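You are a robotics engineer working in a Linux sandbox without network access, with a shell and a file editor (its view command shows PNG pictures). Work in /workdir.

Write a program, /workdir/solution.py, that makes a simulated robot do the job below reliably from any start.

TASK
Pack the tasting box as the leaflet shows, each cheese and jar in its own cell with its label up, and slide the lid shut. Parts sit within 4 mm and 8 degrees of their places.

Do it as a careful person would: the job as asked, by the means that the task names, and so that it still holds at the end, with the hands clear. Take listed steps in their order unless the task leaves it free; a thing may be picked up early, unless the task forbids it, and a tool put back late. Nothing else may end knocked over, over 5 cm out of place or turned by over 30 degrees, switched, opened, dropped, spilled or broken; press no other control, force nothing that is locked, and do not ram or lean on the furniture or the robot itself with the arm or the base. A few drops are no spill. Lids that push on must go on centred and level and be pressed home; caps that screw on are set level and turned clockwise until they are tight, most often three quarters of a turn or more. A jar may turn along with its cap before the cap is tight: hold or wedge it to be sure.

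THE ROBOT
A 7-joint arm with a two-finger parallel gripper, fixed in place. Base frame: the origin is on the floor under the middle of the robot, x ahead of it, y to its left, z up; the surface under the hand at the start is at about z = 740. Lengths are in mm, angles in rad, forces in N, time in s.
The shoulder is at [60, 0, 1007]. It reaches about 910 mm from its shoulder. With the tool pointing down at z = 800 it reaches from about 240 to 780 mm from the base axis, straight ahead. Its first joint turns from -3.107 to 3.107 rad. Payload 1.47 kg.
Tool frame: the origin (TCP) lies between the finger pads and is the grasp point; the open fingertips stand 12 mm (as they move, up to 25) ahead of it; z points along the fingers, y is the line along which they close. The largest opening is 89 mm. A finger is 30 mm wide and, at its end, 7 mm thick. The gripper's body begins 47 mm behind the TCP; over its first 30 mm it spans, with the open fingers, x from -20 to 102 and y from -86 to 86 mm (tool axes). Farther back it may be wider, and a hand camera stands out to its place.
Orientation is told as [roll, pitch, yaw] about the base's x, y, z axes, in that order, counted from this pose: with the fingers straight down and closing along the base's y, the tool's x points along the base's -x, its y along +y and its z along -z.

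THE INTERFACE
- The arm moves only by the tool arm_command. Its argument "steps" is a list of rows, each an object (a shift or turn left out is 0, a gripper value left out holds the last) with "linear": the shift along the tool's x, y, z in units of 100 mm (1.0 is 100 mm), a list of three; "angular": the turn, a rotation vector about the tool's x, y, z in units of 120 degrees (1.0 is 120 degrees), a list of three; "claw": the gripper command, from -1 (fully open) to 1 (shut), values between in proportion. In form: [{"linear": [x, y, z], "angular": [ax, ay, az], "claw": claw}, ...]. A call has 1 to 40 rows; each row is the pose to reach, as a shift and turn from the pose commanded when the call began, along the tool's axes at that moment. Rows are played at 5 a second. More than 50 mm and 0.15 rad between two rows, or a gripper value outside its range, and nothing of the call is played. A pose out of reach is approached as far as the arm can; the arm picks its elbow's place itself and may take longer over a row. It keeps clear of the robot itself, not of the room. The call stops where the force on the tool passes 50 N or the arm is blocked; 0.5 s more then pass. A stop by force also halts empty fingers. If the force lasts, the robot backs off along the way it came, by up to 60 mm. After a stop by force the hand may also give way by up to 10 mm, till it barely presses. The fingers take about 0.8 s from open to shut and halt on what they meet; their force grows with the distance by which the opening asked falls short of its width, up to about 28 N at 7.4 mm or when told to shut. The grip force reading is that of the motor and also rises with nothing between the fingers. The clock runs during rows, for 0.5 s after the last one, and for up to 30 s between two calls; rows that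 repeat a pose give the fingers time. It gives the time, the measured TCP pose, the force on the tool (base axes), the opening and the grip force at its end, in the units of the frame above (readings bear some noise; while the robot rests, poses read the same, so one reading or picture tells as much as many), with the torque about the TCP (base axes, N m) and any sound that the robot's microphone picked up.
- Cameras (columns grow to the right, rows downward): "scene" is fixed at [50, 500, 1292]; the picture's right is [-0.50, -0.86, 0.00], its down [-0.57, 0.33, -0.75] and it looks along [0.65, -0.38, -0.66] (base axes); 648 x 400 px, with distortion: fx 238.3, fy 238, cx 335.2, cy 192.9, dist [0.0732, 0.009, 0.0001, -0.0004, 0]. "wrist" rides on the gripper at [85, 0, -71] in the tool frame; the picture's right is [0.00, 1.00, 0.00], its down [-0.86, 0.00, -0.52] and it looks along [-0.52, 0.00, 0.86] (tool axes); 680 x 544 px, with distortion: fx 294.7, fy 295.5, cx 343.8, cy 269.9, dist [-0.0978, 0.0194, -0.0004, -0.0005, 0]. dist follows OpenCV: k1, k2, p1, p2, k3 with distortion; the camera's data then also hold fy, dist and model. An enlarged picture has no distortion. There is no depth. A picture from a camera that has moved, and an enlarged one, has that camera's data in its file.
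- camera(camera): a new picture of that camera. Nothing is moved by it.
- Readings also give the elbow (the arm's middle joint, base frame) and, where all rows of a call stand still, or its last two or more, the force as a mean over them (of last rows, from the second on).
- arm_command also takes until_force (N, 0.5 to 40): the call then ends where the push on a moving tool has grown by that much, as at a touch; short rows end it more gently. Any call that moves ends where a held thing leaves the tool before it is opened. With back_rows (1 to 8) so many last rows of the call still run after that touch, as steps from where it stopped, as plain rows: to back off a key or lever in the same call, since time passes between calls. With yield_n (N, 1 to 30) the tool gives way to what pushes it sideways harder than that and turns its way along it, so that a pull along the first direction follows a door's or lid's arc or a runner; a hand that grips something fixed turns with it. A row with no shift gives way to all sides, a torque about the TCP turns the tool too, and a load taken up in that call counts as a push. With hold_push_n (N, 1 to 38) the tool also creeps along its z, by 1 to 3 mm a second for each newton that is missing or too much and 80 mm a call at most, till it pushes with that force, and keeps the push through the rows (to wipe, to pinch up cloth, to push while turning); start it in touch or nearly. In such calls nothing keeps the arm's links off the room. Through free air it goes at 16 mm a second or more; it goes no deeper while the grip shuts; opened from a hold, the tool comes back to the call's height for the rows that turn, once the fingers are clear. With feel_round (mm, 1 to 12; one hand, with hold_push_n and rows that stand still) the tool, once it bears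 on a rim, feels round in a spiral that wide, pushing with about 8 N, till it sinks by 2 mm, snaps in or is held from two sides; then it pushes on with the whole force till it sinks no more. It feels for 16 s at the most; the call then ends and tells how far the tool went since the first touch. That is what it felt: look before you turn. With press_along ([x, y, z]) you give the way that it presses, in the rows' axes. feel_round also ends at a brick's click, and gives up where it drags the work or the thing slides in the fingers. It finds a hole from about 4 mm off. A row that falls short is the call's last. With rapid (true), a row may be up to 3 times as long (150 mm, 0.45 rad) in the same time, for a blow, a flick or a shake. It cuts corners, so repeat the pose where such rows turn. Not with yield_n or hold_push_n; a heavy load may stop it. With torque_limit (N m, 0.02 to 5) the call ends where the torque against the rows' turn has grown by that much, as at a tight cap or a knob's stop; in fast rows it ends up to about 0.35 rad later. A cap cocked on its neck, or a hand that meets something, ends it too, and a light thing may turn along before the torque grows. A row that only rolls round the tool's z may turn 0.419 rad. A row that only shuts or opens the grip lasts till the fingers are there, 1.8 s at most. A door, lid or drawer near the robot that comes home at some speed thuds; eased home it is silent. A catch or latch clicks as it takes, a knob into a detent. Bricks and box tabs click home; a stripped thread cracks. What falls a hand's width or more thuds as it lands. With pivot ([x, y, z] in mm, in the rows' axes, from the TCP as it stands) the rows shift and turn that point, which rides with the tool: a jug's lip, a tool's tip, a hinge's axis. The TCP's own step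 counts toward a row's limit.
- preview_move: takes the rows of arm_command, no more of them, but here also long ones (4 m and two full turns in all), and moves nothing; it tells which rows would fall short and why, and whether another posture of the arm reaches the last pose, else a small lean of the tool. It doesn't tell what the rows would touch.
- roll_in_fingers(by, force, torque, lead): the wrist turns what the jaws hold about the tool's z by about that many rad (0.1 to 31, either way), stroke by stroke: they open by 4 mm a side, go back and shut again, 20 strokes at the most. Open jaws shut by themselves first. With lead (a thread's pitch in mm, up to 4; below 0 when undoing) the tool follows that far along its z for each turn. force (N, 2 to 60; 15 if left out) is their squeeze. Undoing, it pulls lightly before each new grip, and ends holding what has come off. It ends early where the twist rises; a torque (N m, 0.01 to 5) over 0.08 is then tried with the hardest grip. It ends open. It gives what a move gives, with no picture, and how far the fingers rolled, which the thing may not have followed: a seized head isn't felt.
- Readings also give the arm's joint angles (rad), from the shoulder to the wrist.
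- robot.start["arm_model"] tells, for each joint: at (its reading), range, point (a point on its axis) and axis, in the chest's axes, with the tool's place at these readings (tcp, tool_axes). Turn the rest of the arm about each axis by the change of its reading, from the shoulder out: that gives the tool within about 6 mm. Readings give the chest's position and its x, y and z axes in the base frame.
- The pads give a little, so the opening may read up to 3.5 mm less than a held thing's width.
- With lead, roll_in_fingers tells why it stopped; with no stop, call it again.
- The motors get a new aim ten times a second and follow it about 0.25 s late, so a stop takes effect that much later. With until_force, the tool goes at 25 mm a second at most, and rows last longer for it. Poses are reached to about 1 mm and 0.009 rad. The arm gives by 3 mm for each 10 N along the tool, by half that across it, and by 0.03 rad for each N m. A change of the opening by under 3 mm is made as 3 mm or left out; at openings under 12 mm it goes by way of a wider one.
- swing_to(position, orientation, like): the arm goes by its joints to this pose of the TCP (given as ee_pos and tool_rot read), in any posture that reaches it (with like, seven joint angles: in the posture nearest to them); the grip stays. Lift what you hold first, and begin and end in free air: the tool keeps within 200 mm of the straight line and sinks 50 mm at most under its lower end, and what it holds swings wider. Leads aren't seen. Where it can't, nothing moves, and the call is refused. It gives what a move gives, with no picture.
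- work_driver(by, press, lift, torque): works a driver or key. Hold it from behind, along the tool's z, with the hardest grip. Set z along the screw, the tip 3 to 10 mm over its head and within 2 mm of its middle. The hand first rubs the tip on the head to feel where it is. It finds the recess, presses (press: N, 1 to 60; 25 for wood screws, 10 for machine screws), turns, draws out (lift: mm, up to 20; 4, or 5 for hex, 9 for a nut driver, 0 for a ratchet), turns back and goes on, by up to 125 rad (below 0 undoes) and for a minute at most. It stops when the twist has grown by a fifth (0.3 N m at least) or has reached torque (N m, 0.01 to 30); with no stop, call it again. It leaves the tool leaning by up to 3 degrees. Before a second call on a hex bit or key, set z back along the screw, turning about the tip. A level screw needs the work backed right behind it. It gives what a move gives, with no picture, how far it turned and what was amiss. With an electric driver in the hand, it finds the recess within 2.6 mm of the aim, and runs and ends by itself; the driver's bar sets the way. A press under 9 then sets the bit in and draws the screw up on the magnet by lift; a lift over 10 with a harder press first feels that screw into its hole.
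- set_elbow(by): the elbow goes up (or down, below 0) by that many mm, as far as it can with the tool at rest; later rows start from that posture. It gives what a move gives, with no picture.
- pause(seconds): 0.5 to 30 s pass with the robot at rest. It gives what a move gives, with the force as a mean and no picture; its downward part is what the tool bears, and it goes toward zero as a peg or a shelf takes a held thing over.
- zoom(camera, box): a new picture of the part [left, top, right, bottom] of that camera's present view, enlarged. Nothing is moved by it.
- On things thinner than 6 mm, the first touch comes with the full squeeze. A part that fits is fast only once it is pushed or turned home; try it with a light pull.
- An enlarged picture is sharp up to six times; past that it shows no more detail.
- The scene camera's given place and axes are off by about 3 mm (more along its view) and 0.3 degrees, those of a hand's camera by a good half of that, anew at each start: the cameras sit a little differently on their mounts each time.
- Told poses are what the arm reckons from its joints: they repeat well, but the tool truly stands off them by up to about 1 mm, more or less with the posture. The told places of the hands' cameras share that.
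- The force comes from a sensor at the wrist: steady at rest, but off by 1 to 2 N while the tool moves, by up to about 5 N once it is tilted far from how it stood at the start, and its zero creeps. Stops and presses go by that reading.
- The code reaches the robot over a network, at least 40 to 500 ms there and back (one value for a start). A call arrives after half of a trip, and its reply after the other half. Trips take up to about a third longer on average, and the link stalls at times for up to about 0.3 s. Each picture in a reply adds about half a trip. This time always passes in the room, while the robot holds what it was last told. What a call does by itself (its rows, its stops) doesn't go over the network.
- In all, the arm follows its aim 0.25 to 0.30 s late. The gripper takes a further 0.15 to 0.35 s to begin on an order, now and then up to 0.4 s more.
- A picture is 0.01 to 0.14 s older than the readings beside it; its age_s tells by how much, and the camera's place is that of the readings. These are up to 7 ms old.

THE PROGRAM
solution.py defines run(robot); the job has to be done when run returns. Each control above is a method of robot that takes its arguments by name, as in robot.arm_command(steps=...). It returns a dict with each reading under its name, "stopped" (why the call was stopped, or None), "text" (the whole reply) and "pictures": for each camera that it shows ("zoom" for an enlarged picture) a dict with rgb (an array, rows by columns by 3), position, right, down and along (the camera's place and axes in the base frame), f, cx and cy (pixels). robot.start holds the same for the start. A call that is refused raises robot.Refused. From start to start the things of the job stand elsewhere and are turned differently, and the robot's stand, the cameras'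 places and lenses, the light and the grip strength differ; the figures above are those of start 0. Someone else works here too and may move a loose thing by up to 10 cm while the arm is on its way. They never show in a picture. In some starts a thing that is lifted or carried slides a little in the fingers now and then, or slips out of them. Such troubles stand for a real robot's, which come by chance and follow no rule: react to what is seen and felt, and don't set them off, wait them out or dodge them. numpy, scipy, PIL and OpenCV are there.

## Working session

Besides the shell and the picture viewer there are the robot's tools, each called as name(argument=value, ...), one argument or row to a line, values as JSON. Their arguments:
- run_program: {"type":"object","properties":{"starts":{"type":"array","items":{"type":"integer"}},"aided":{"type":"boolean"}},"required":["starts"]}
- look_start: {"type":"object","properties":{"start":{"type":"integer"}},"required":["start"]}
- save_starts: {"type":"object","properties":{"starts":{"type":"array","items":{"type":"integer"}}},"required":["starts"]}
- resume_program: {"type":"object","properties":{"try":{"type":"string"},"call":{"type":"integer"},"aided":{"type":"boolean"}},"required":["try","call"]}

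Start 0 reads:
clock: 0.0
ee_pos: [414.6, 204.9, 1036.5]
tool_rot: [-0.002, 0.0, 0.002]
wrist_force: [0.0, 0.0, 0.0]
wrist_torque: [0.0, 0.0, 0.0]
gripper_width: 88.7
finger_force: 0.2
joint angles: [1.14, -0.278, -0.543, 2.084, -0.148, 1.3, -2.491]
elbow: [68.9, -45.0, 1301.0]
chest position: [0.1, -0.2, 1007.2]
chest axes: [[1.0, -0.0002, 0.0], [0.0002, 1.0, 0.0], [0.0, 0.0, 1.0]]
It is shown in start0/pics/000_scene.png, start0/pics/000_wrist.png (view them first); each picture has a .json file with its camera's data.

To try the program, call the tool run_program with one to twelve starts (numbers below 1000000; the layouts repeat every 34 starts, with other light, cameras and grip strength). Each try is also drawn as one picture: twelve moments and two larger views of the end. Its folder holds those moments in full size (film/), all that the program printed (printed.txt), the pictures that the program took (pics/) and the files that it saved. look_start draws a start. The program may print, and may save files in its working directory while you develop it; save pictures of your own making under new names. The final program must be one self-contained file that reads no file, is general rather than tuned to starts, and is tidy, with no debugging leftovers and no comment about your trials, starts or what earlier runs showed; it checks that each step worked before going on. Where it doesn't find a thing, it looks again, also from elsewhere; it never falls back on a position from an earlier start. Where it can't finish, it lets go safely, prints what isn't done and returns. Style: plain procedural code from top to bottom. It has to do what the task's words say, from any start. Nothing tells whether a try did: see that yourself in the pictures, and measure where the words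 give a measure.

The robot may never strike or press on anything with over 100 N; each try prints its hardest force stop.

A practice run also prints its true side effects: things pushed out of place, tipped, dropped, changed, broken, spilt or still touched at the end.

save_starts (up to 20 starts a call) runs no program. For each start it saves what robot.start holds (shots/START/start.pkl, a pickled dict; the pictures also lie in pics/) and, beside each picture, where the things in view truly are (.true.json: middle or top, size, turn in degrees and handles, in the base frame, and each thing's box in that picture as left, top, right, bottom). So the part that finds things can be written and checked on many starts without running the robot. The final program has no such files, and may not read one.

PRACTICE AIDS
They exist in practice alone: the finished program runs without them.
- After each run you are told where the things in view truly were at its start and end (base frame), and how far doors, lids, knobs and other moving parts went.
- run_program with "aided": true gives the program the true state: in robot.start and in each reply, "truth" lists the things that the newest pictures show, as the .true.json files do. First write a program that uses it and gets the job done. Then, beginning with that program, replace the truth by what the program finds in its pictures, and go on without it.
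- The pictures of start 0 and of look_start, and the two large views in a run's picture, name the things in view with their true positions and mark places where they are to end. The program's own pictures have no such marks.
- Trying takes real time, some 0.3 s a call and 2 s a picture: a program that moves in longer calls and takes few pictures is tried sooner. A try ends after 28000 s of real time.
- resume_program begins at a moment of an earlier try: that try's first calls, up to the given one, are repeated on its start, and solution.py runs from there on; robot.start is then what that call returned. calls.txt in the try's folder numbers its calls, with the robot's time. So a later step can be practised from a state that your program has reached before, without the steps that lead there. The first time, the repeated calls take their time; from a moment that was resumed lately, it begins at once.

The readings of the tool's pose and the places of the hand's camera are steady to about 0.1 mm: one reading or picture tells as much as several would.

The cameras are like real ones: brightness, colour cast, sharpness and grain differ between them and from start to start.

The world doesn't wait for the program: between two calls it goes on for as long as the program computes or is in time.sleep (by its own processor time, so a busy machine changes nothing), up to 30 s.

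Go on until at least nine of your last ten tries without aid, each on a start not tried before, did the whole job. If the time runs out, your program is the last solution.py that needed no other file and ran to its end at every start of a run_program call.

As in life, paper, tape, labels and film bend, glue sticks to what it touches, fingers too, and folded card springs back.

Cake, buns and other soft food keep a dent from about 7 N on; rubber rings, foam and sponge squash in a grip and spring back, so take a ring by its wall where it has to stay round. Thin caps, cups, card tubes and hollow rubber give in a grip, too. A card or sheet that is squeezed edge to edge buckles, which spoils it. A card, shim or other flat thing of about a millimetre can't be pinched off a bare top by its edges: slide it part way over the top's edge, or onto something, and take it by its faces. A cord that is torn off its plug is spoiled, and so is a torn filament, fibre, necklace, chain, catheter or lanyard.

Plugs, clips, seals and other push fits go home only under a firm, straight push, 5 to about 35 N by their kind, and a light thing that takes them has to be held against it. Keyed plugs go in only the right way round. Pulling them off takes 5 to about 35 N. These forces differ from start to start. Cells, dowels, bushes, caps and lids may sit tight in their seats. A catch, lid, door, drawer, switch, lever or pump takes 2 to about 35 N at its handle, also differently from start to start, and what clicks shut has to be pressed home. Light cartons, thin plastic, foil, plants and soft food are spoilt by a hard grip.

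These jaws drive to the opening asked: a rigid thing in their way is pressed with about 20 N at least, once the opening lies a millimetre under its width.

```bash
cd /workdir; ls -laR . | head -50; cat start0/pics/*.json; nproc; python3 -V; python3 -c "import cv2, scipy, numpy; print(cv2.__version__, scipy.__version__, numpy.__version__)"
```

```text
.:
total 16
drwxr-xr-x  4 agent agent 4096 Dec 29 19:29 .
drwxr-xr-x 22 root  root  4096 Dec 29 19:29 ..
drwxr-xr-x  2 agent agent 4096 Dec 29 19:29 pics
drwxr-xr-x  3 agent agent 4096 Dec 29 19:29 start0

./pics:
total 8
drwxr-xr-x 2 agent agent 4096 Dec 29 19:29 .
drwxr-xr-x 4 agent agent 4096 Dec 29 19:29 ..

./start0:
total 12
drwxr-xr-x 3 agent agent 4096 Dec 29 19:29 .
drwxr-xr-x 4 agent agent 4096 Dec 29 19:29 ..
drwxr-xr-x 2 agent agent 4096 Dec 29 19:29 pics

./start0/pics:
total 824
drwxr-xr-x 2 agent agent   4096 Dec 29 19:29 .
drwxr-xr-x 3 agent agent   4096 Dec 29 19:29 ..
-rw-r--r-- 1 agent agent    272 Jan  1  1970 000_scene.json
-rw-r--r-- 1 agent agent 361429 Jan  1  1970 000_scene.png
-rw-r--r-- 1 agent agent    275 Jan  1  1970 000_wrist.json
-rw-r--r-- 1 agent agent 462409 Jan  1  1970 000_wrist.png
{"position": [50.0, 500.0, 1292.0], "right": [-0.5038, -0.8638, 0.0], "down": [-0.5691, 0.3319, -0.7523], "along": [0.6499, -0.379, -0.6588], "f": 238.3, "cx": 335.2, "cy": 192.9, "fy": 238.0, "dist": [0.0732, 0.009, 0.0001, -0.0004, 0], "model": "radial", "age_s": 0.031}{"position": [330.1, 205.2, 1107.3], "right": [-0.0005, 1.0, -0.0024], "down": [0.8562, 0.0017, 0.5168], "along": [0.5168, -0.0017, -0.8562], "f": 294.7, "cx": 343.8, "cy": 269.9, "fy": 295.5, "dist": [-0.0978, 0.0194, -0.0004, -0.0005, 0], "model": "radial", "age_s": 0.025}2
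Python 3.13.15
4.12.0 1.16.1 2.3.5
```

View /workdir/start0/pics/000_scene.png

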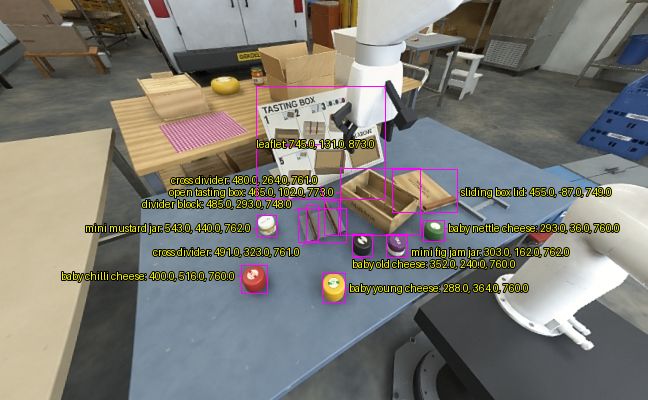

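View /workdir/start0/pics/000_wrist.png

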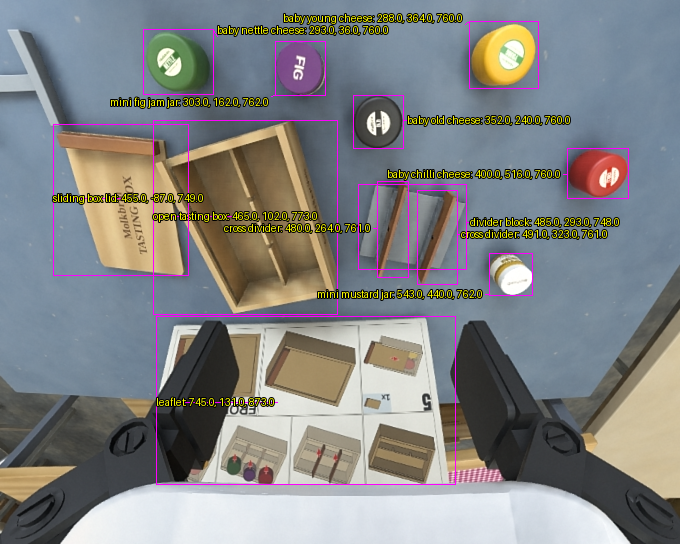

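save_starts(
  starts=[0,1,2,3,4,5,6,7,8,9,10,11,12,13,14,15,16,17,18,19],
)

```text
shots/0: start.pkl, pics/000_scene.true.json, pics/000_wrist.true.json
shots/1: start.pkl, pics/000_scene.true.json, pics/000_wrist.true.json
shots/2: start.pkl, pics/000_scene.true.json, pics/000_wrist.true.json
shots/3: start.pkl, pics/000_scene.true.json, pics/000_wrist.true.json
shots/4: start.pkl, pics/000_scene.true.json, pics/000_wrist.true.json
shots/5: start.pkl, pics/000_scene.true.json, pics/000_wrist.true.json
shots/6: start.pkl, pics/000_scene.true.json, pics/000_wrist.true.json
shots/7: start.pkl, pics/000_scene.true.json, pics/000_wrist.true.json
shots/8: start.pkl, pics/000_scene.true.json, pics/000_wrist.true.json
shots/9: start.pkl, pics/000_scene.true.json, pics/000_wrist.true.json
shots/10: start.pkl, pics/000_scene.true.json, pics/000_wrist.true.json
shots/11: start.pkl, pics/000_scene.true.json, pics/000_wrist.true.json
shots/12: start.pkl, pics/000_scene.true.json, pics/000_wrist.true.json
shots/13: start.pkl, pics/000_scene.true.json, pics/000_wrist.true.json
shots/14: start.pkl, pics/000_scene.true.json, pics/000_wrist.true.json
shots/15: start.pkl, pics/000_scene.true.json, pics/000_wrist.true.json
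shots/16: start.pkl, pics/000_scene.true.json, pics/000_wrist.true.json
shots/17: start.pkl, pics/000_scene.true.json, pics/000_wrist.true.json
shots/18: start.pkl, pics/000_scene.true.json, pics/000_wrist.true.json
shots/19: start.pkl, pics/000_scene.true.json, pics/000_wrist.true.json
```

look_start(
  start=1,
)

```text
clock: 0.0
ee_pos: [99.7, 353.3, 1001.2]
tool_rot: [0.0, 0.0, 0.0]
wrist_force: [0.0, 0.0, 0.0]
wrist_torque: [0.0, 0.0, 0.0]
gripper_width: 88.9
finger_force: 0.1
joint angles: [1.445, -0.408, 0.01, 2.34, 0.005, 1.21, -1.688]
elbow: [51.0, -68.0, 1296.9]
chest position: [0.1, 0.1, 1007.0]
chest axes: [[1.0, 0.0004, 0.0], [-0.0004, 1.0, 0.0], [0.0, 0.0, 1.0]]
pictures: runs/002_start1/pics/000_scene.png, runs/002_start1/pics/000_wrist.png
```

```bash
cd /workdir; ls . shots shots/0 shots/0/pics runs; cat shots/0/pics/000_scene.true.json; echo; cat shots/0/pics/000_wrist.true.json; python3 -c "
import pickle
d=pickle.load(open('shots/0/start.pkl','rb'))
for k,v in d.items():
    if k=='pictures':
        for c,p in v.items(): print(c,{a:(b if a!='rgb' else b.shape) for a,b in p.items()})
    else: print(k,repr(v))
"
```

```text
.:
pics
runs
shots
start0

runs:
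002_start1

shots:
0
1
10
11
12
13
14
15
16
17
18
19
2
3
4
5
6
7
8
9

shots/0:
pics
start.pkl

shots/0/pics:
000_scene.json
000_scene.png
000_scene.true.json
000_wrist.json
000_wrist.png
000_wrist.true.json
{"time_s": 0.0, "things": [{"name": "open tasting box", "centre": [465.0, 102.0, 773.0], "size": [200.0, 140.0, 66.0], "yaw": -167.0, "tilt": 0, "foot_top_z": [740.0, 806.0], "box": [340, 168, 420, 235]}, {"name": "cross divider", "centre": [491.0, 323.0, 761.0], "size": [4.0, 122.0, 30.0], "yaw": -101.0, "tilt": 0, "foot_top_z": [746.0, 776.0], "box": [306, 205, 318, 241]}, {"name": "cross divider", "centre": [480.0, 264.0, 761.0], "size": [4.0, 122.0, 30.0], "yaw": -101.0, "tilt": 0, "foot_top_z": [746.0, 776.0], "box": [324, 201, 338, 235]}, {"name": "baby chilli cheese", "centre": [400.0, 516.0, 760.0], "size": [51.0, 51.0, 40.0], "yaw": 21.0, "tilt": 0, "foot_top_z": [740.0, 780.0], "box": [241, 265, 267, 293]}, {"name": "mini fig jam jar", "centre": [303.0, 162.0, 762.0], "size": [45.0, 45.0, 44.0], "yaw": -14.0, "tilt": 0, "foot_top_z": [740.0, 784.0], "box": [386, 234, 407, 257]}, {"name": "baby nettle cheese", "centre": [293.0, 36.0, 760.0], "size": [51.0, 51.0, 40.0], "yaw": 125.0, "tilt": 0, "foot_top_z": [740.0, 780.0], "box": [423, 220, 444, 241]}, {"name": "baby young cheese", "centre": [288.0, 364.0, 760.0], "size": [51.0, 51.0, 40.0], "yaw": -113.0, "tilt": 0, "foot_top_z": [740.0, 780.0], "box": [322, 273, 345, 302]}, {"name": "mini mustard jar", "centre": [543.0, 440.0, 762.0], "size": [45.0, 45.0, 44.0], "yaw": -76.0, "tilt": 0, "foot_top_z": [740.0, 784.0], "box": [257, 215, 276, 236]}, {"name": "baby old cheese", "centre": [352.0, 240.0, 760.0], "size": [51.0, 51.0, 40.0], "yaw": -173.0, "tilt": 0, "foot_top_z": [740.0, 780.0], "box": [352, 234, 372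, 256]}, {"name": "sliding box lid", "centre": [455.0, -87.0, 749.0], "size": [191.0, 130.0, 19.0], "yaw": 172.0, "tilt": 0, "foot_top_z": [740.0, 759.0], "box": [392, 169, 457, 212]}, {"name": "divider block", "centre": [485.0, 293.0, 748.0], "size": [120.0, 100.0, 16.0], "yaw": -101.0, "tilt": 0, "foot_top_z": [740.0, 756.0], "box": [298, 208, 346, 242]}, {"name": "leaflet", "centre": [745.0, 131.0, 873.0], "size": [420.0, 193.0, 265.0], "yaw": -87.0, "tilt": 0, "foot_top_z": [740.0, 1005.0], "box": [256, 86, 385, 199]}]}
{"time_s": 0.0, "things": [{"name": "open tasting box", "centre": [465.0, 102.0, 773.0], "size": [200.0, 140.0, 66.0], "yaw": -167.0, "tilt": 0, "foot_top_z": [740.0, 806.0], "box": [153, 120, 337, 314]}, {"name": "cross divider", "centre": [491.0, 323.0, 761.0], "size": [4.0, 122.0, 30.0], "yaw": -101.0, "tilt": 0, "foot_top_z": [746.0, 776.0], "box": [417, 190, 457, 284]}, {"name": "cross divider", "centre": [480.0, 264.0, 761.0], "size": [4.0, 122.0, 30.0], "yaw": -101.0, "tilt": 0, "foot_top_z": [746.0, 776.0], "box": [377, 181, 408, 277]}, {"name": "baby chilli cheese", "centre": [400.0, 516.0, 760.0], "size": [51.0, 51.0, 40.0], "yaw": 21.0, "tilt": 0, "foot_top_z": [740.0, 780.0], "box": [567, 148, 628, 198]}, {"name": "mini fig jam jar", "centre": [303.0, 162.0, 762.0], "size": [45.0, 45.0, 44.0], "yaw": -14.0, "tilt": 0, "foot_top_z": [740.0, 784.0], "box": [275, 41, 325, 95]}, {"name": "baby nettle cheese", "centre": [293.0, 36.0, 760.0], "size": [51.0, 51.0, 40.0], "yaw": 125.0, "tilt": 0, "foot_top_z": [740.0, 780.0], "box": [143, 29, 213, 94]}, {"name": "baby young cheese", "centre": [288.0, 364.0, 760.0], "size": [51.0, 51.0, 40.0], "yaw": -113.0, "tilt": 0, "foot_top_z": [740.0, 780.0], "box": [469, 21, 538, 88]}, {"name": "mini mustard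 jar", "centre": [543.0, 440.0, 762.0], "size": [45.0, 45.0, 44.0], "yaw": -76.0, "tilt": 0, "foot_top_z": [740.0, 784.0], "box": [489, 253, 532, 295]}, {"name": "baby old cheese", "centre": [352.0, 240.0, 760.0], "size": [51.0, 51.0, 40.0], "yaw": -173.0, "tilt": 0, "foot_top_z": [740.0, 780.0], "box": [353, 95, 403, 148]}, {"name": "sliding box lid", "centre": [455.0, -87.0, 749.0], "size": [191.0, 130.0, 19.0], "yaw": 172.0, "tilt": 0, "foot_top_z": [740.0, 759.0], "box": [53, 124, 188, 275]}, {"name": "divider block", "centre": [485.0, 293.0, 748.0], "size": [120.0, 100.0, 16.0], "yaw": -101.0, "tilt": 0, "foot_top_z": [740.0, 756.0], "box": [358, 184, 466, 269]}, {"name": "leaflet", "centre": [745.0, 131.0, 873.0], "size": [420.0, 193.0, 265.0], "yaw": -87.0, "tilt": 0, "foot_top_z": [740.0, 1005.0], "box": [156, 316, 455, 484]}]}stopped None
text 'clock: 0.0\nee_pos: [414.6, 204.9, 1036.5]\ntool_rot: [-0.002, 0.0, 0.002]\nwrist_force: [0.0, 0.0, 0.0]\nwrist_torque: [0.0, 0.0, 0.0]\ngripper_width: 88.7\nfinger_force: 0.2\njoint angles: [1.14, -0.278, -0.543, 2.084, -0.148, 1.3, -2.491]\nelbow: [68.9, -45.0, 1301.0]\nchest position: [0.1, -0.2, 1007.2]\nchest axes: [[1.0, -0.0002, 0.0], [0.0002, 1.0, 0.0], [0.0, 0.0, 1.0]]'
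clock 0.0
ee_pos [414.6, 204.9, 1036.5]
tool_rot [-0.002, 0.0, 0.002]
wrist_force [0.0, 0.0, 0.0]
wrist_torque [0.0, 0.0, 0.0]
gripper_width 88.7
finger_force 0.2
joint angles [1.14, -0.278, -0.543, 2.084, -0.148, 1.3, -2.491]
elbow [68.9, -45.0, 1301.0]
chest position [0.1, -0.2, 1007.2]
chest axes [[1.0, -0.0002, 0.0], [0.0002, 1.0, 0.0], [0.0, 0.0, 1.0]]
scene {'position': array([  50.,  500., 1292.]), 'right': array([-0.5038, -0.8638,  0.    ]), 'down': array([-0.5691,  0.3319, -0.7523]), 'along': array([ 0.6499, -0.379 , -0.6588]), 'f': 238.3, 'cx': 335.2, 'cy': 192.9, 'fy': 238.0, 'dist': array([ 0.0732,  0.009 ,  0.0001, -0.0004,  0.    ]), 'model': 'radial', 'age_s': 0.031, 'rgb': (400, 648, 3)}
wrist {'position': array([ 330.1,  205.2, 1107.3]), 'right': array([-5.0e-04,  1.0e+00, -2.4e-03]), 'down': array([0.8562, 0.0017, 0.5168]), 'along': array([ 0.5168, -0.0017, -0.8562]), 'f': 294.7, 'cx': 343.8, 'cy': 269.9, 'fy': 295.5, 'dist': array([-0.0978,  0.0194, -0.0004, -0.0005,  0.    ]), 'model': 'radial', 'age_s': 0.025, 'rgb': (544, 680, 3)}
arm_model {'at': [1.14022, -0.27751, -0.54332, 2.08357, -0.14888, 1.30062, -2.48989], 'range': [[-3.05433, 3.05433], [-2.02458, 2.05949], [-3.05433, 3.05433], [-0.05236, 3.15905], [-3.05433, 3.05433], [-1.65806, 3.10669], [-3.05433, 3.05433]], 'point': [[60.0, 0.0, 0.0], [60.0, 0.0, 0.0], [26.5, -72.9, 281.8], [69.2, -45.0, 294.1], [354.4, 159.1, 276.4], [354.4, 159.1, 276.4], [414.8, 205.2, 179.3]], 'axis': [[0.0, 0.0, 1.0], [-0.9087, 0.4174, 0.0], [-0.1143, -0.2489, 0.9618], [-0.5703, 0.8092, 0.1416], [0.7649, 0.5859, -0.2675], [-0.6084, 0.7937, -0.0013], [0.0003, -0.0014, -1.0]], 'slides': [False, False, False, False, False, False, False], 'tcp': [414.8, 205.0, 29.5], 'tool_axes': [[-1.0, -0.0023, -0.0003], [-0.0023, 1.0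, -0.0014], [0.0003, -0.0014, -1.0]]}
```

View /workdir/runs/002_start1/pics/000_scene.png

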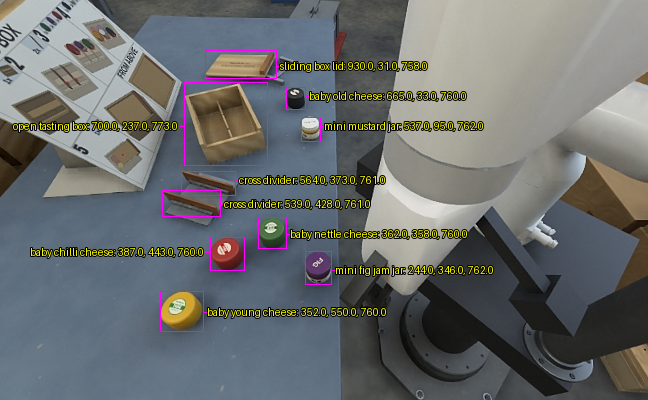

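View /workdir/runs/002_start1/pics/000_wrist.png

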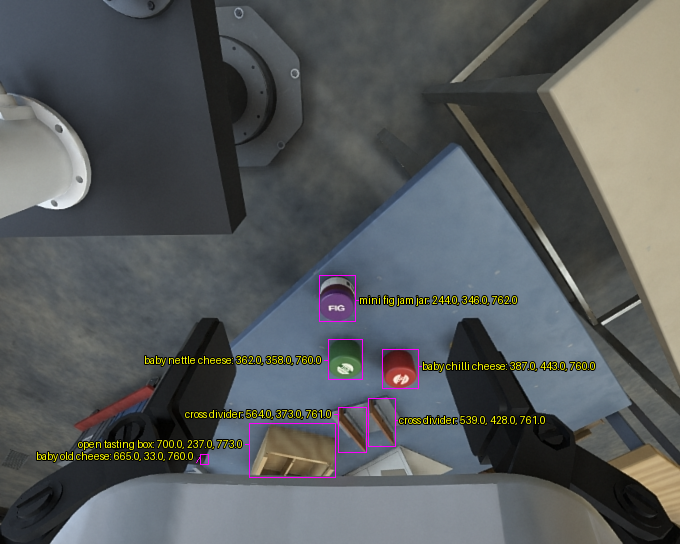

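save_starts(
  starts=[20,21,22,23,24,25,26,27,28,29,30,31,32,33,34,35,36,37,38,39],
)

```text
shots/20: start.pkl, pics/000_scene.true.json, pics/000_wrist.true.json
shots/21: start.pkl, pics/000_scene.true.json, pics/000_wrist.true.json
shots/22: start.pkl, pics/000_scene.true.json, pics/000_wrist.true.json
shots/23: start.pkl, pics/000_scene.true.json, pics/000_wrist.true.json
shots/24: start.pkl, pics/000_scene.true.json, pics/000_wrist.true.json
shots/25: start.pkl, pics/000_scene.true.json, pics/000_wrist.true.json
shots/26: start.pkl, pics/000_scene.true.json, pics/000_wrist.true.json
shots/27: start.pkl, pics/000_scene.true.json, pics/000_wrist.true.json
shots/28: start.pkl, pics/000_scene.true.json, pics/000_wrist.true.json
shots/29: start.pkl, pics/000_scene.true.json, pics/000_wrist.true.json
shots/30: start.pkl, pics/000_scene.true.json, pics/000_wrist.true.json
shots/31: start.pkl, pics/000_scene.true.json, pics/000_wrist.true.json
shots/32: start.pkl, pics/000_scene.true.json, pics/000_wrist.true.json
shots/33: start.pkl, pics/000_scene.true.json, pics/000_wrist.true.json
shots/34: start.pkl, pics/000_scene.true.json, pics/000_wrist.true.json
shots/35: start.pkl, pics/000_scene.true.json, pics/000_wrist.true.json
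shots/36: start.pkl, pics/000_scene.true.json, pics/000_wrist.true.json
shots/37: start.pkl, pics/000_scene.true.json, pics/000_wrist.true.json
shots/38: start.pkl, pics/000_scene.true.json, pics/000_wrist.true.json
shots/39: start.pkl, pics/000_scene.true.json, pics/000_wrist.true.json
```

```bash
cd /workdir; mkdir -p dev; cat > dev/tab.py <<'E'
import json,pickle,sys,numpy as np
for s in range(40):
    T={}
    for c in ('scene','wrist'):
        for t in json.load(open(f'shots/{s}/pics/000_{c}.true.json'))['things']:
            T[(t['name'],tuple(t['centre']))]=t
    d=pickle.load(open(f'shots/{s}/start.pkl','rb'))
    p=d['pictures']
    print(s,'ee',d['ee_pos'],d['tool_rot'],'chest',d['chest position'],'scene',p['scene']['position'],p['scene']['f'],p['scene']['rgb'].shape,'wr',p['wrist']['f'],p['wrist']['rgb'].shape)
    for k in sorted(T):
        t=T[k]
        if 'baby' in t['name'] or 'mini' in t['name']:
            print('    ',t['name'][5:10],[int(x) for x in t['centre']],t['tilt'] or '',end='')
    print()
    for k in sorted(T):
        t=T[k]
        if not('baby' in t['name'] or 'mini' in t['name']):
            print('    ',t['name'],[int(x) for x in t['centre']],[int(x) for x in t['size']],t['yaw'],t['tilt'],t['foot_top_z'], 'r=%d'%np.hypot(t['centre'][0]-60,t['centre'][1]))
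E
python3 dev/tab.py | head -150
```

```text
0 ee [414.6, 204.9, 1036.5] [-0.002, 0.0, 0.002] chest [0.1, -0.2, 1007.2] scene [  50.  500. 1292.] 238.3 (400, 648, 3) wr 294.7 (544, 680, 3)
     chill [400, 516, 760]      nettl [293, 36, 760]      old c [352, 240, 760]      young [288, 364, 760]      fig j [303, 162, 762]      musta [543, 440, 762] 
     cross divider [480, 264, 761] [4, 122, 30] -101.0 0 [746.0, 776.0] r=496
     cross divider [491, 323, 761] [4, 122, 30] -101.0 0 [746.0, 776.0] r=538
     divider block [485, 293, 748] [120, 100, 16] -101.0 0 [740.0, 756.0] r=516
     leaflet [745, 131, 873] [420, 193, 265] -87.0 0 [740.0, 1005.0] r=697
     open tasting box [465, 102, 773] [200, 140, 66] -167.0 0 [740.0, 806.0] r=417
     sliding box lid [455, -87, 749] [191, 130, 19] 172.0 0 [740.0, 759.0] r=404
1 ee [99.7, 353.3, 1001.2] [0.0, 0.0, 0.0] chest [0.1, 0.1, 1007.0] scene [  50.  500. 1292.] 308.6 (400, 648, 3) wr 294.7 (544, 680, 3)
     chill [387, 443, 760]      nettl [362, 358, 760]      old c [665, 33, 760]      young [352, 550, 760]      fig j [244, 346, 762]      musta [537, 95, 762] 
     cross divider [539, 428, 761] [4, 122, 30] -65.0 0 [746.0, 776.0] r=642
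     cross divider [564, 373, 761] [4, 122, 30] -65.0 0 [746.0, 776.0] r=627
     open tasting box [700, 237, 773] [200, 140, 66] 159.0 0 [740.0, 806.0] r=682
     sliding box lid [930, 31, 758] [191, 130, 19] -143.0 4 [739.0, 776.0] r=870
2 ee [408.1, -81.1, 1065.8] [0.0, 0.0, -0.002] chest [-0.1, 0.1, 1006.9] scene [ 220.  650. 1452.] 255.4 (400, 648, 3) wr 294.7 (544, 680, 3)
     chill [459, 661, 760]      nettl [661, 560, 760]      old c [422, 303, 760]      young [512, 376, 760]      fig j [492, 210, 762]      musta [486, 541, 762] 
     cross divider [635, 473, 761] [4, 122, 30] -89.0 0 [746.0, 776.0] r=744
     cross divider [636, 413, 761] [4, 122, 30] -89.0 0 [746.0, 776.0] r=708
     lid rest [575, -138, 747] [122, 90, 14] -67.0 0 [740.0, 754.0] r=533
     open tasting box [661, 157, 773] [200, 140, 66] 69.0 0 [740.0, 806.0] r=621
     sliding box lid [625, -217, 760] [191, 130, 19] -130.0 6 [740.0, 780.0] r=605
3 ee [449.3, -111.5, 1086.2] [0.0, 0.0, -0.002] chest [-0.1, 0.2, 1007.0] scene [ 220.  650. 1452.] 245.6 (400, 648, 3) wr 294.7 (544, 680, 3)
     chill [417, 468, 760]      nettl [405, 567, 760]      old c [435, 159, 760]      young [459, 333, 760]      fig j [464, 251, 762]      musta [542, 302, 762] 
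     cross divider [520, 437, 761] [4, 122, 30] -112.0 0 [746.0, 776.0] r=634
     cross divider [543, 492, 761] [4, 122, 30] -112.0 0 [746.0, 776.0] r=689
     lid rest [360, -5, 747] [122, 90, 14] -100.0 0 [740.0, 754.0] r=300
     open tasting box [602, 134, 773] [200, 140, 66] -97.0 0 [740.0, 806.0] r=558
     sliding box lid [421, -29, 761] [191, 130, 19] 90.0 8 [740.0, 782.0] r=362
4 ee [206.3, 347.2, 1069.9] [0.0, -0.001, 0.0] chest [-0.0, -0.1, 1007.0] scene [ 220.  500. 1292.] 215.4 (400, 648, 3) wr 294.7 (544, 680, 3)
     chill [348, 478, 760]      nettl [389, 356, 760]      old c [409, 246, 760]      young [331, 291, 760]      fig j [517, 475, 762]      musta [450, 50, 762] 
     cross divider [544, 366, 761] [4, 122, 30] -38.0 0 [746.0, 776.0] r=606
     cross divider [592, 330, 761] [4, 122, 30] -38.0 0 [746.0, 776.0] r=626
     open tasting box [612, 118, 773] [200, 140, 66] -105.0 0 [740.0, 806.0] r=564
     sliding box lid [804, -64, 760] [191, 130, 19] 13.0 6 [740.0, 780.0] r=746
5 ee [98.9, 520.0, 998.7] [0.0, 0.0, 0.0] chest [-0.1, -0.1, 1007.1] scene [ 400.  650. 1452.] 333.6 (400, 648, 3) wr 294.7 (544, 680, 3)
     chill [577, 566, 760]      nettl [406, 445, 760]      old c [298, 226, 760]      young [386, 545, 760]      fig j [296, 342, 762]      musta [366, 670, 762] 
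     cross divider [557, 389, 761] [4, 122, 30] -93.0 0 [746.0, 776.0] r=631
     cross divider [560, 449, 761] [4, 122, 30] -93.0 0 [746.0, 776.0] r=672
     open tasting box [462, 195, 773] [200, 140, 66] 178.0 0 [740.0, 806.0] r=446
     sliding box lid [388, -84, 761] [191, 130, 19] -124.0 6 [739.0, 783.0] r=338
6 ee [442.2, -136.5, 1047.9] [0.0, 0.0, 0.0] chest [-0.1, 0.0, 1007.0] scene [ 220. -650. 1452.] 284.4 (400, 648, 3) wr 294.7 (544, 680, 3)
     chill [466, -247, 760]      nettl [418, -446, 760]      old c [271, -282, 760]      young [268, -557, 760]      fig j [369, -341, 762]      musta [619, -418, 762] 
     cross divider [415, -573, 761] [4, 122, 30] -165.0 0 [746.0, 776.0] r=674
     cross divider [472, -558, 761] [4, 122, 30] -165.0 0 [746.0, 776.0] r=693
     open tasting box [209, -418, 773] [200, 140, 66] 172.0 0 [740.0, 806.0] r=443
     sliding box lid [-42, -322, 763] [191, 130, 19] -163.0 0 [754.0, 773.0] r=337
7 ee [416.7, 333.6, 1078.6] [0.0, 0.0, 0.0] chest [0.3, 0.0, 1007.2] scene [ 400. -500. 1292.] 244.5 (400, 648, 3) wr 294.7 (544, 680, 3)
     chill [441, 516, 760]      nettl [411, 309, 760]      old c [412, 19, 760]      young [679, 478, 760]      fig j [480, 142, 762]      musta [480, 645, 762] 
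     cross divider [525, 376, 761] [4, 122, 30] -87.0 0 [746.0, 776.0] r=597
     cross divider [528, 316, 761] [4, 122, 30] -87.0 0 [746.0, 776.0] r=564
     divider block [527, 346, 748] [120, 100, 16] -87.0 0 [740.0, 756.0] r=581
     open tasting box [634, 89, 773] [200, 140, 66] -108.0 0 [740.0, 806.0] r=580
     sliding box lid [617, -170, 759] [191, 130, 19] -178.0 6 [740.0, 779.0] r=582
8 ee [389.0, -46.4, 1051.3] [-0.004, 0.001, 0.0] chest [0.0, -0.1, 1007.0] scene [  50.  500. 1292.] 256.9 (400, 648, 3) wr 294.7 (544, 680, 3)
     chill [407, 278, 760]      nettl [390, 633, 760]      old c [373, 92, 760]      young [610, 605, 760]      fig j [361, 453, 762]      musta [501, 587, 762] 
     cross divider [550, 424, 761] [4, 122, 30] -108.0 0 [746.0, 776.0] r=647
     cross divider [569, 481, 761] [4, 122, 30] -108.0 0 [746.0, 776.0] r=700
     lid rest [438, -141, 747] [122, 90, 14] -99.0 0 [740.0, 754.0] r=403
     open tasting box [552, 215, 773] [200, 140, 66] -100.0 0 [740.0, 806.0] r=536
     sliding box lid [449, -216, 763] [191, 130, 19] 66.0 0 [754.0, 773.0] r=444
9 ee [240.9, 264.5, 1064.3] [0.0, 0.0, -0.002] chest [-0.1, 0.2, 1007.0] scene [ 400.  650. 1452.] 235.8 (400, 648, 3) wr 294.7 (544, 680, 3)
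     chill [283, 248, 760]      nettl [569, 196, 760]      old c [313, 378, 760]      young [411, 582, 760]      fig j [267, 510, 762]      musta [394, 399, 762] 
     cross divider [549, 438, 761] [4, 122, 30] -65.0 0 [746.0, 776.0] r=656
     cross divider [574, 383, 761] [4, 122, 30] -65.0 0 [746.0, 776.0] r=641
     open tasting box [419, 147, 773] [200, 140, 66] 79.0 0 [740.0, 806.0] r=387
     sliding box lid [345, -163, 759] [191, 130, 19] 156.0 8 [740.0, 777.0] r=328
10 ee [470.6, 252.3, 1014.2] [0.0, 0.0, 0.0] chest [0.0, -0.0, 1007.1] scene [ 220.  500. 1452.] 278.7 (400, 648, 3) wr 294.7 (544, 680, 3)
     chill [249, 538, 760]      nettl [347, 417, 760]      old c [342, 593, 760]      young [254, 321, 760]      fig j [367, 331, 762]      musta [419, 589, 762] 
     cross divider [476, 419, 761] [4, 122, 30] -125.0 0 [746.0, 776.0] r=590
     cross divider [511, 468, 761] [4, 122, 30] -125.0 0 [746.0, 776.0] r=649
     divider block [493, 444, 748] [120, 100, 16] -125.0 0 [740.0, 756.0] r=620
     leaflet [627, 62, 873] [420, 193, 265] -70.0 0 [740.0, 1005.0] r=570
     open tasting box [321, 140, 773] [200, 140, 66] -111.0 0 [740.0, 806.0] r=296
     sliding box lid [378, -146, 763] [191, 130, 19] 88.0 0 [754.0, 773.0] r=349
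11 ee [411.3, 212.2, 1069.3] [0.002, 0.0, -0.002] chest [-0.1, 0.0, 1006.8] scene [ 220. -650. 1452.] 293.2 (400, 648, 3) wr 294.7 (544, 680, 3)
     chill [513, 431, 760]      nettl [385, 276, 760]      old c [617, -63, 760]      young [596, 487, 760]      fig j [482, 56, 762]      musta [498, 326, 762] 
     cross divider [611, 368, 761] [4, 122, 30] -79.0 0 [746.0, 776.0] r=662
     cross divider [622, 309, 761] [4, 122, 30] -79.0 0 [746.0, 776.0] r=641
     divider block [617, 338, 748] [120, 100, 16] -79.0 0 [740.0, 756.0] r=651
     open tasting box [655, 138, 773] [200, 140, 66] 96.0 0 [740.0, 806.0] r=610
     sliding box lid [595, -240, 759] [191, 130, 19] -141.0 6 [739.0, 780.0] r=586
12 ee [489.7, -76.1, 1015.5] [0.0, 0.0, 0.0] chest [0.2, -0.1, 1007.1] scene [ 220.   500.  1452.1] 213.6 (400, 648, 3) wr 294.7 (544, 680, 3)
     chill [488, 561, 760]      nettl [600, 572, 760]      old c [412, 362, 760]      young [390, 486, 760]      fig j [535, 294, 762]      musta [416, 681, 762] 
     cross divider [638, 403, 761] [4, 122, 30] -92.0 0 [746.0, 776.0] r=704
     cross divider [640, 463, 761] [4, 122, 30] -92.0 0 [746.0, 776.0] r=742
     leaflet [781, 81, 873] [420, 193, 265] -94.0 0 [740.0, 1005.0] r=725
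     lid rest [480, -73, 747] [122, 90, 14] -109.0 0 [740.0, 754.0] r=426
     open tasting box [532, 128, 773] [200, 140, 66] 26.0 0 [740.0, 806.0] r=489
     sliding box lid [554, -123, 760] [191, 130, 19] -73.0 5 [740.0, 779.0] r=509
13 ee [456.3, 76.6, 1002.1] [0.0, 0.0, 0.0] chest [-0.1, 0.3, 1007.0] scene [ 400.   500.  1452.1] 265.8 (400, 648, 3) wr 294.7 (544, 680, 3)
     chill [525, 592, 760]      nettl [375, 543, 760]      old c [343, 281, 760]      young [425, 333, 760]      fig j [656, 501, 762]      musta [506, 482, 762] 
     cross divider [600, 332, 761] [4, 122, 30] -98.0 0 [746.0, 776.0] r=633
     cross divider [608, 391, 761] [4, 122, 30] -98.0 0 [746.0, 776.0] r=673
     divider block [604, 361, 748] [120, 100, 16] -98.0 0 [740.0, 756.0] r=652
     leaflet [830, 229, 873] [420, 193, 265] -100.0 0 [740.0, 1005.0] r=803
     lid rest [408, -138, 747] [122, 90, 14] -82.0 0 [740.0, 754.0] r=374
     open tasting box [493, 152, 773] [200, 140, 66] -104.0 0 [740.0, 806.0] r=458
     sliding box lid [451, -138, 764] [191, 130, 19] 17.0 8 [740.0, 788.0] r=414
14 ee [324.4, 290.2, 1021.2] [0.0, 0.0, 0.0] chest [0.1, -0.1, 1006.8] scene [ 400. -500. 1452.] 287.7 (400, 648, 3) wr 294.7 (544, 680, 3)
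     chill [490, 298, 760]      nettl [636, 450, 760]      old c [395, 303, 760]      young [403, 87, 760]      fig j [703, 178, 762]      musta [425, 200, 762] 
     cross divider [641, 357, 761] [4, 122, 30] -84.0 0 [746.0, 776.0] r=681
     cross divider [647, 298, 761] [4, 122, 30] -84.0 0 [746.0, 776.0] r=658
     divider block [644, 327, 748] [120, 100, 16] -84.0 0 [740.0, 756.0] r=669
     open tasting box [558, 108, 773] [200, 140, 66] -89.0 0 [740.0, 806.0] r=509
     sliding box lid [582, -117, 749] [191, 130, 19] 94.0 0 [740.0, 759.0] r=534
15 ee [415.4, -172.5, 1013.0] [0.002, 0.0, -0.001] chest [0.2, 0.0, 1007.0] scene [ 400.  500. 1452.] 231.5 (400, 648, 3) wr 294.7 (544, 680, 3)
     chill [715, 460, 760]      nettl [633, 133, 760]      old c [430, 324, 760]      young [555, 219, 760]      fig j [521, 132, 762]      musta [420, 523, 762] 
     cross divider [666, 276, 761] [4, 122, 30] -104.0 0 [746.0, 776.0] r=665
     cross divider [681, 334, 761] [4, 122, 30] -104.0 0 [746.0, 776.0] r=705
     lid rest [487, -259, 747] [122, 90, 14] -120.0 0 [740.0, 754.0] r=499
     open tasting box [566, -40, 773] [200, 140, 66] 5.0 0 [740.0, 806.0] r=507
     sliding box lid [568, -321, 757] [191, 130, 19] -126.0 7 [740.0, 775.0] r=600
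16 ee [253.3, 399.6, 1087.7] [-0.002, 0.002, -0.001] chest [-0.2, 0.0, 1006.9] scene [ 400.  500. 1452.] 313.7 (400, 648, 3) wr 294.7 (544, 680, 3)
     chill [311, 638, 760]      nettl [397, 656, 760]      old c [356, 449, 760]      young [302, 301, 760]      fig j [639, 392, 762]      musta [341, 535, 762] 
     cross divider [586, 526, 761] [4, 122, 30] -89.0 0 [746.0, 776.0] r=743
     cross divider [587, 466, 761] [4, 122, 30] -89.0 0 [746.0, 776.0] r=703
     open tasting box [471, 263, 773] [200, 140, 66] -90.0 0 [740.0, 806.0] r=487
     sliding box lid [463, 36, 758] [191, 130, 19] -35.0 5 [740.0, 777.0] r=404
17 ee [362.2, 135.7, 1104.4] [0.0, 0.002, 0.0] chest [0.1, -0.1, 1007.1] scene [ 400.   650.  1452.1] 281.3 (400, 648, 3) wr 294.7 (544, 680, 3)
     chill [406, 558, 760]      nettl [493, 486, 760]      old c [448, 284, 760]      young [676, 279, 760]      fig j [579, 286, 762]      musta [492, 575, 762] 
     cross divider [675, 386, 761] [4, 122, 30] -95.0 0 [746.0, 776.0] r=726
     cross divider [680, 446, 761] [4, 122, 30] -95.0 0 [746.0, 776.0] r=763
     open tasting box [540, 91, 773] [200, 140, 66] 141.0 0 [740.0, 806.0] r=488
     sliding box lid [592, -222, 758] [191, 130, 19] 61.0 6 [740.0, 776.0] r=576
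18 ee [446.4, 292.6, 1049.6] [0.0, 0.0, 0.0] chest [-0.0, 0.3, 1007.2] scene [  50.  500. 1452.] 284.5 (400, 648, 3) wr 294.7 (544, 680, 3)
     chill [322, 383, 760]      nettl [417, 575, 760]      old c [536, 286, 760]      young [312, 299, 760]      fig j [345, 72, 762]      musta [291, 530, 762] 
     cross divider [528, 365, 761] [4, 122, 30] -99.0 0 [746.0, 776.0] r=593
     cross divider [537, 425, 761] [4, 122, 30] -99.0 0 [746.0, 776.0] r=638
     divider block [532, 395, 748] [120, 100, 16] -99.0 0 [740.0, 756.0] r=615
     leaflet [746, 76, 873] [420, 193, 265] -92.0 0 [740.0, 1005.0] r=690
     open tasting box [473, 126, 773] [200, 140, 66] 95.0 0 [740.0, 806.0] r=431
     sliding box lid [464, -145, 758] [191, 130, 19] -63.0 5 [740.0, 777.0] r=429
19 ee [370.9, 126.2, 1061.2] [0.0, -0.002, 0.0] chest [0.1, 0.1, 1007.0] scene [  50.  650. 1452.] 237.0 (400, 648, 3) wr 294.7 (544, 680, 3)
     chill [238, 340, 760]      nettl [418, 174, 760]      old c [272, 21, 760]      young [520, 458, 760]      fig j [305, 108, 762]      musta [455, 588, 762] 
     cross divider [375, 369, 761] [4, 122, 30] -71.0 0 [746.0, 776.0] r=485
     cross divider [395, 312, 761] [4, 122, 30] -71.0 0 [746.0, 776.0] r=457
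     divider block [385, 341, 748] [120, 100, 16] -71.0 0 [740.0, 756.0] r=471
     leaflet [715, 43, 873] [420, 193, 265] -98.0 0 [740.0, 1005.0] r=656
     open tasting box [479, -8, 773] [200, 140, 66] -91.0 0 [740.0, 806.0] r=419
     sliding box lid [318, -263, 762] [191, 130, 19] -127.0 11 [740.0, 783.0] r=368
20 ee [386.4, 29.3, 1093.8] [0.0, 0.0, 0.0] chest [-0.2, 0.2, 1006.9] scene [ 220.  500. 1452.] 218.5 (400, 648, 3) wr 294.7 (544, 680, 3)
     chill [460, 561, 760]      nettl [647, 564, 760]      old c [395, 154, 760]      young [375, 19, 760]      fig j [659, 296, 762]      musta [405, 628, 762] 
     cross divider [492, 326, 761] [4, 122, 30] -66.0 0 [746.0, 776.0] r=541
     cross divider [516, 271, 761] [4, 122, 30] -66.0 0 [746.0, 776.0] r=530
     lid rest [487, -130, 747] [122, 90, 14] -119.0 0 [740.0, 754.0] r=446
     open tasting box [587, 115, 773] [200, 140, 66] -2.0 0 [740.0, 806.0] r=539
     sliding box lid [502, -159, 763] [191, 130, 19] -154.0 0 [754.0, 773.0] r=469
21 ee [462.1, 265.8, 1039.3] [0.0, 0.0, 0.0] chest [-0.1, -0.0, 1006.9] scene [  50.  650. 1292.] 317.5 (400, 648, 3) wr 294.7 (544, 680, 3)
     chill [411, 558, 760]      nettl [474, 661, 760]      old c [370, 370, 760]      young [458, 446, 760]      fig j [349, 636, 762]      musta [561, 606, 762] 
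     cross divider [581, 458, 761] [4, 122, 30] -99.0 0 [746.0, 776.0] r=693Traceback (most recent call last):
  File "/workdir/dev/tab.py", line 18, in <module>
    print('    ',t['name'],[int(x) for x in t['centre']],[int(x) for x in t['size']],t['yaw'],t['tilt'],t['foot_top_z'], 'r=%d'%np.hypot(t['centre'][0]-60,t['centre'][1]))
    ~~~~~^^^^^^^^^^^^^^^^^^^^^^^^^^^^^^^^^^^^^^^^^^^^^^^^^^^^^^^^^^^^^^^^^^^^^^^^^^^^^^^^^^^^^^^^^^^^^^^^^^^^^^^^^^^^^^^^^^^^^^^^^^^^^^^^^^^^^^^^^^^^^^^^^^^^^^^^^^^^^^^^^^
BrokenPipeError: [Errno 32] Broken pipe
```

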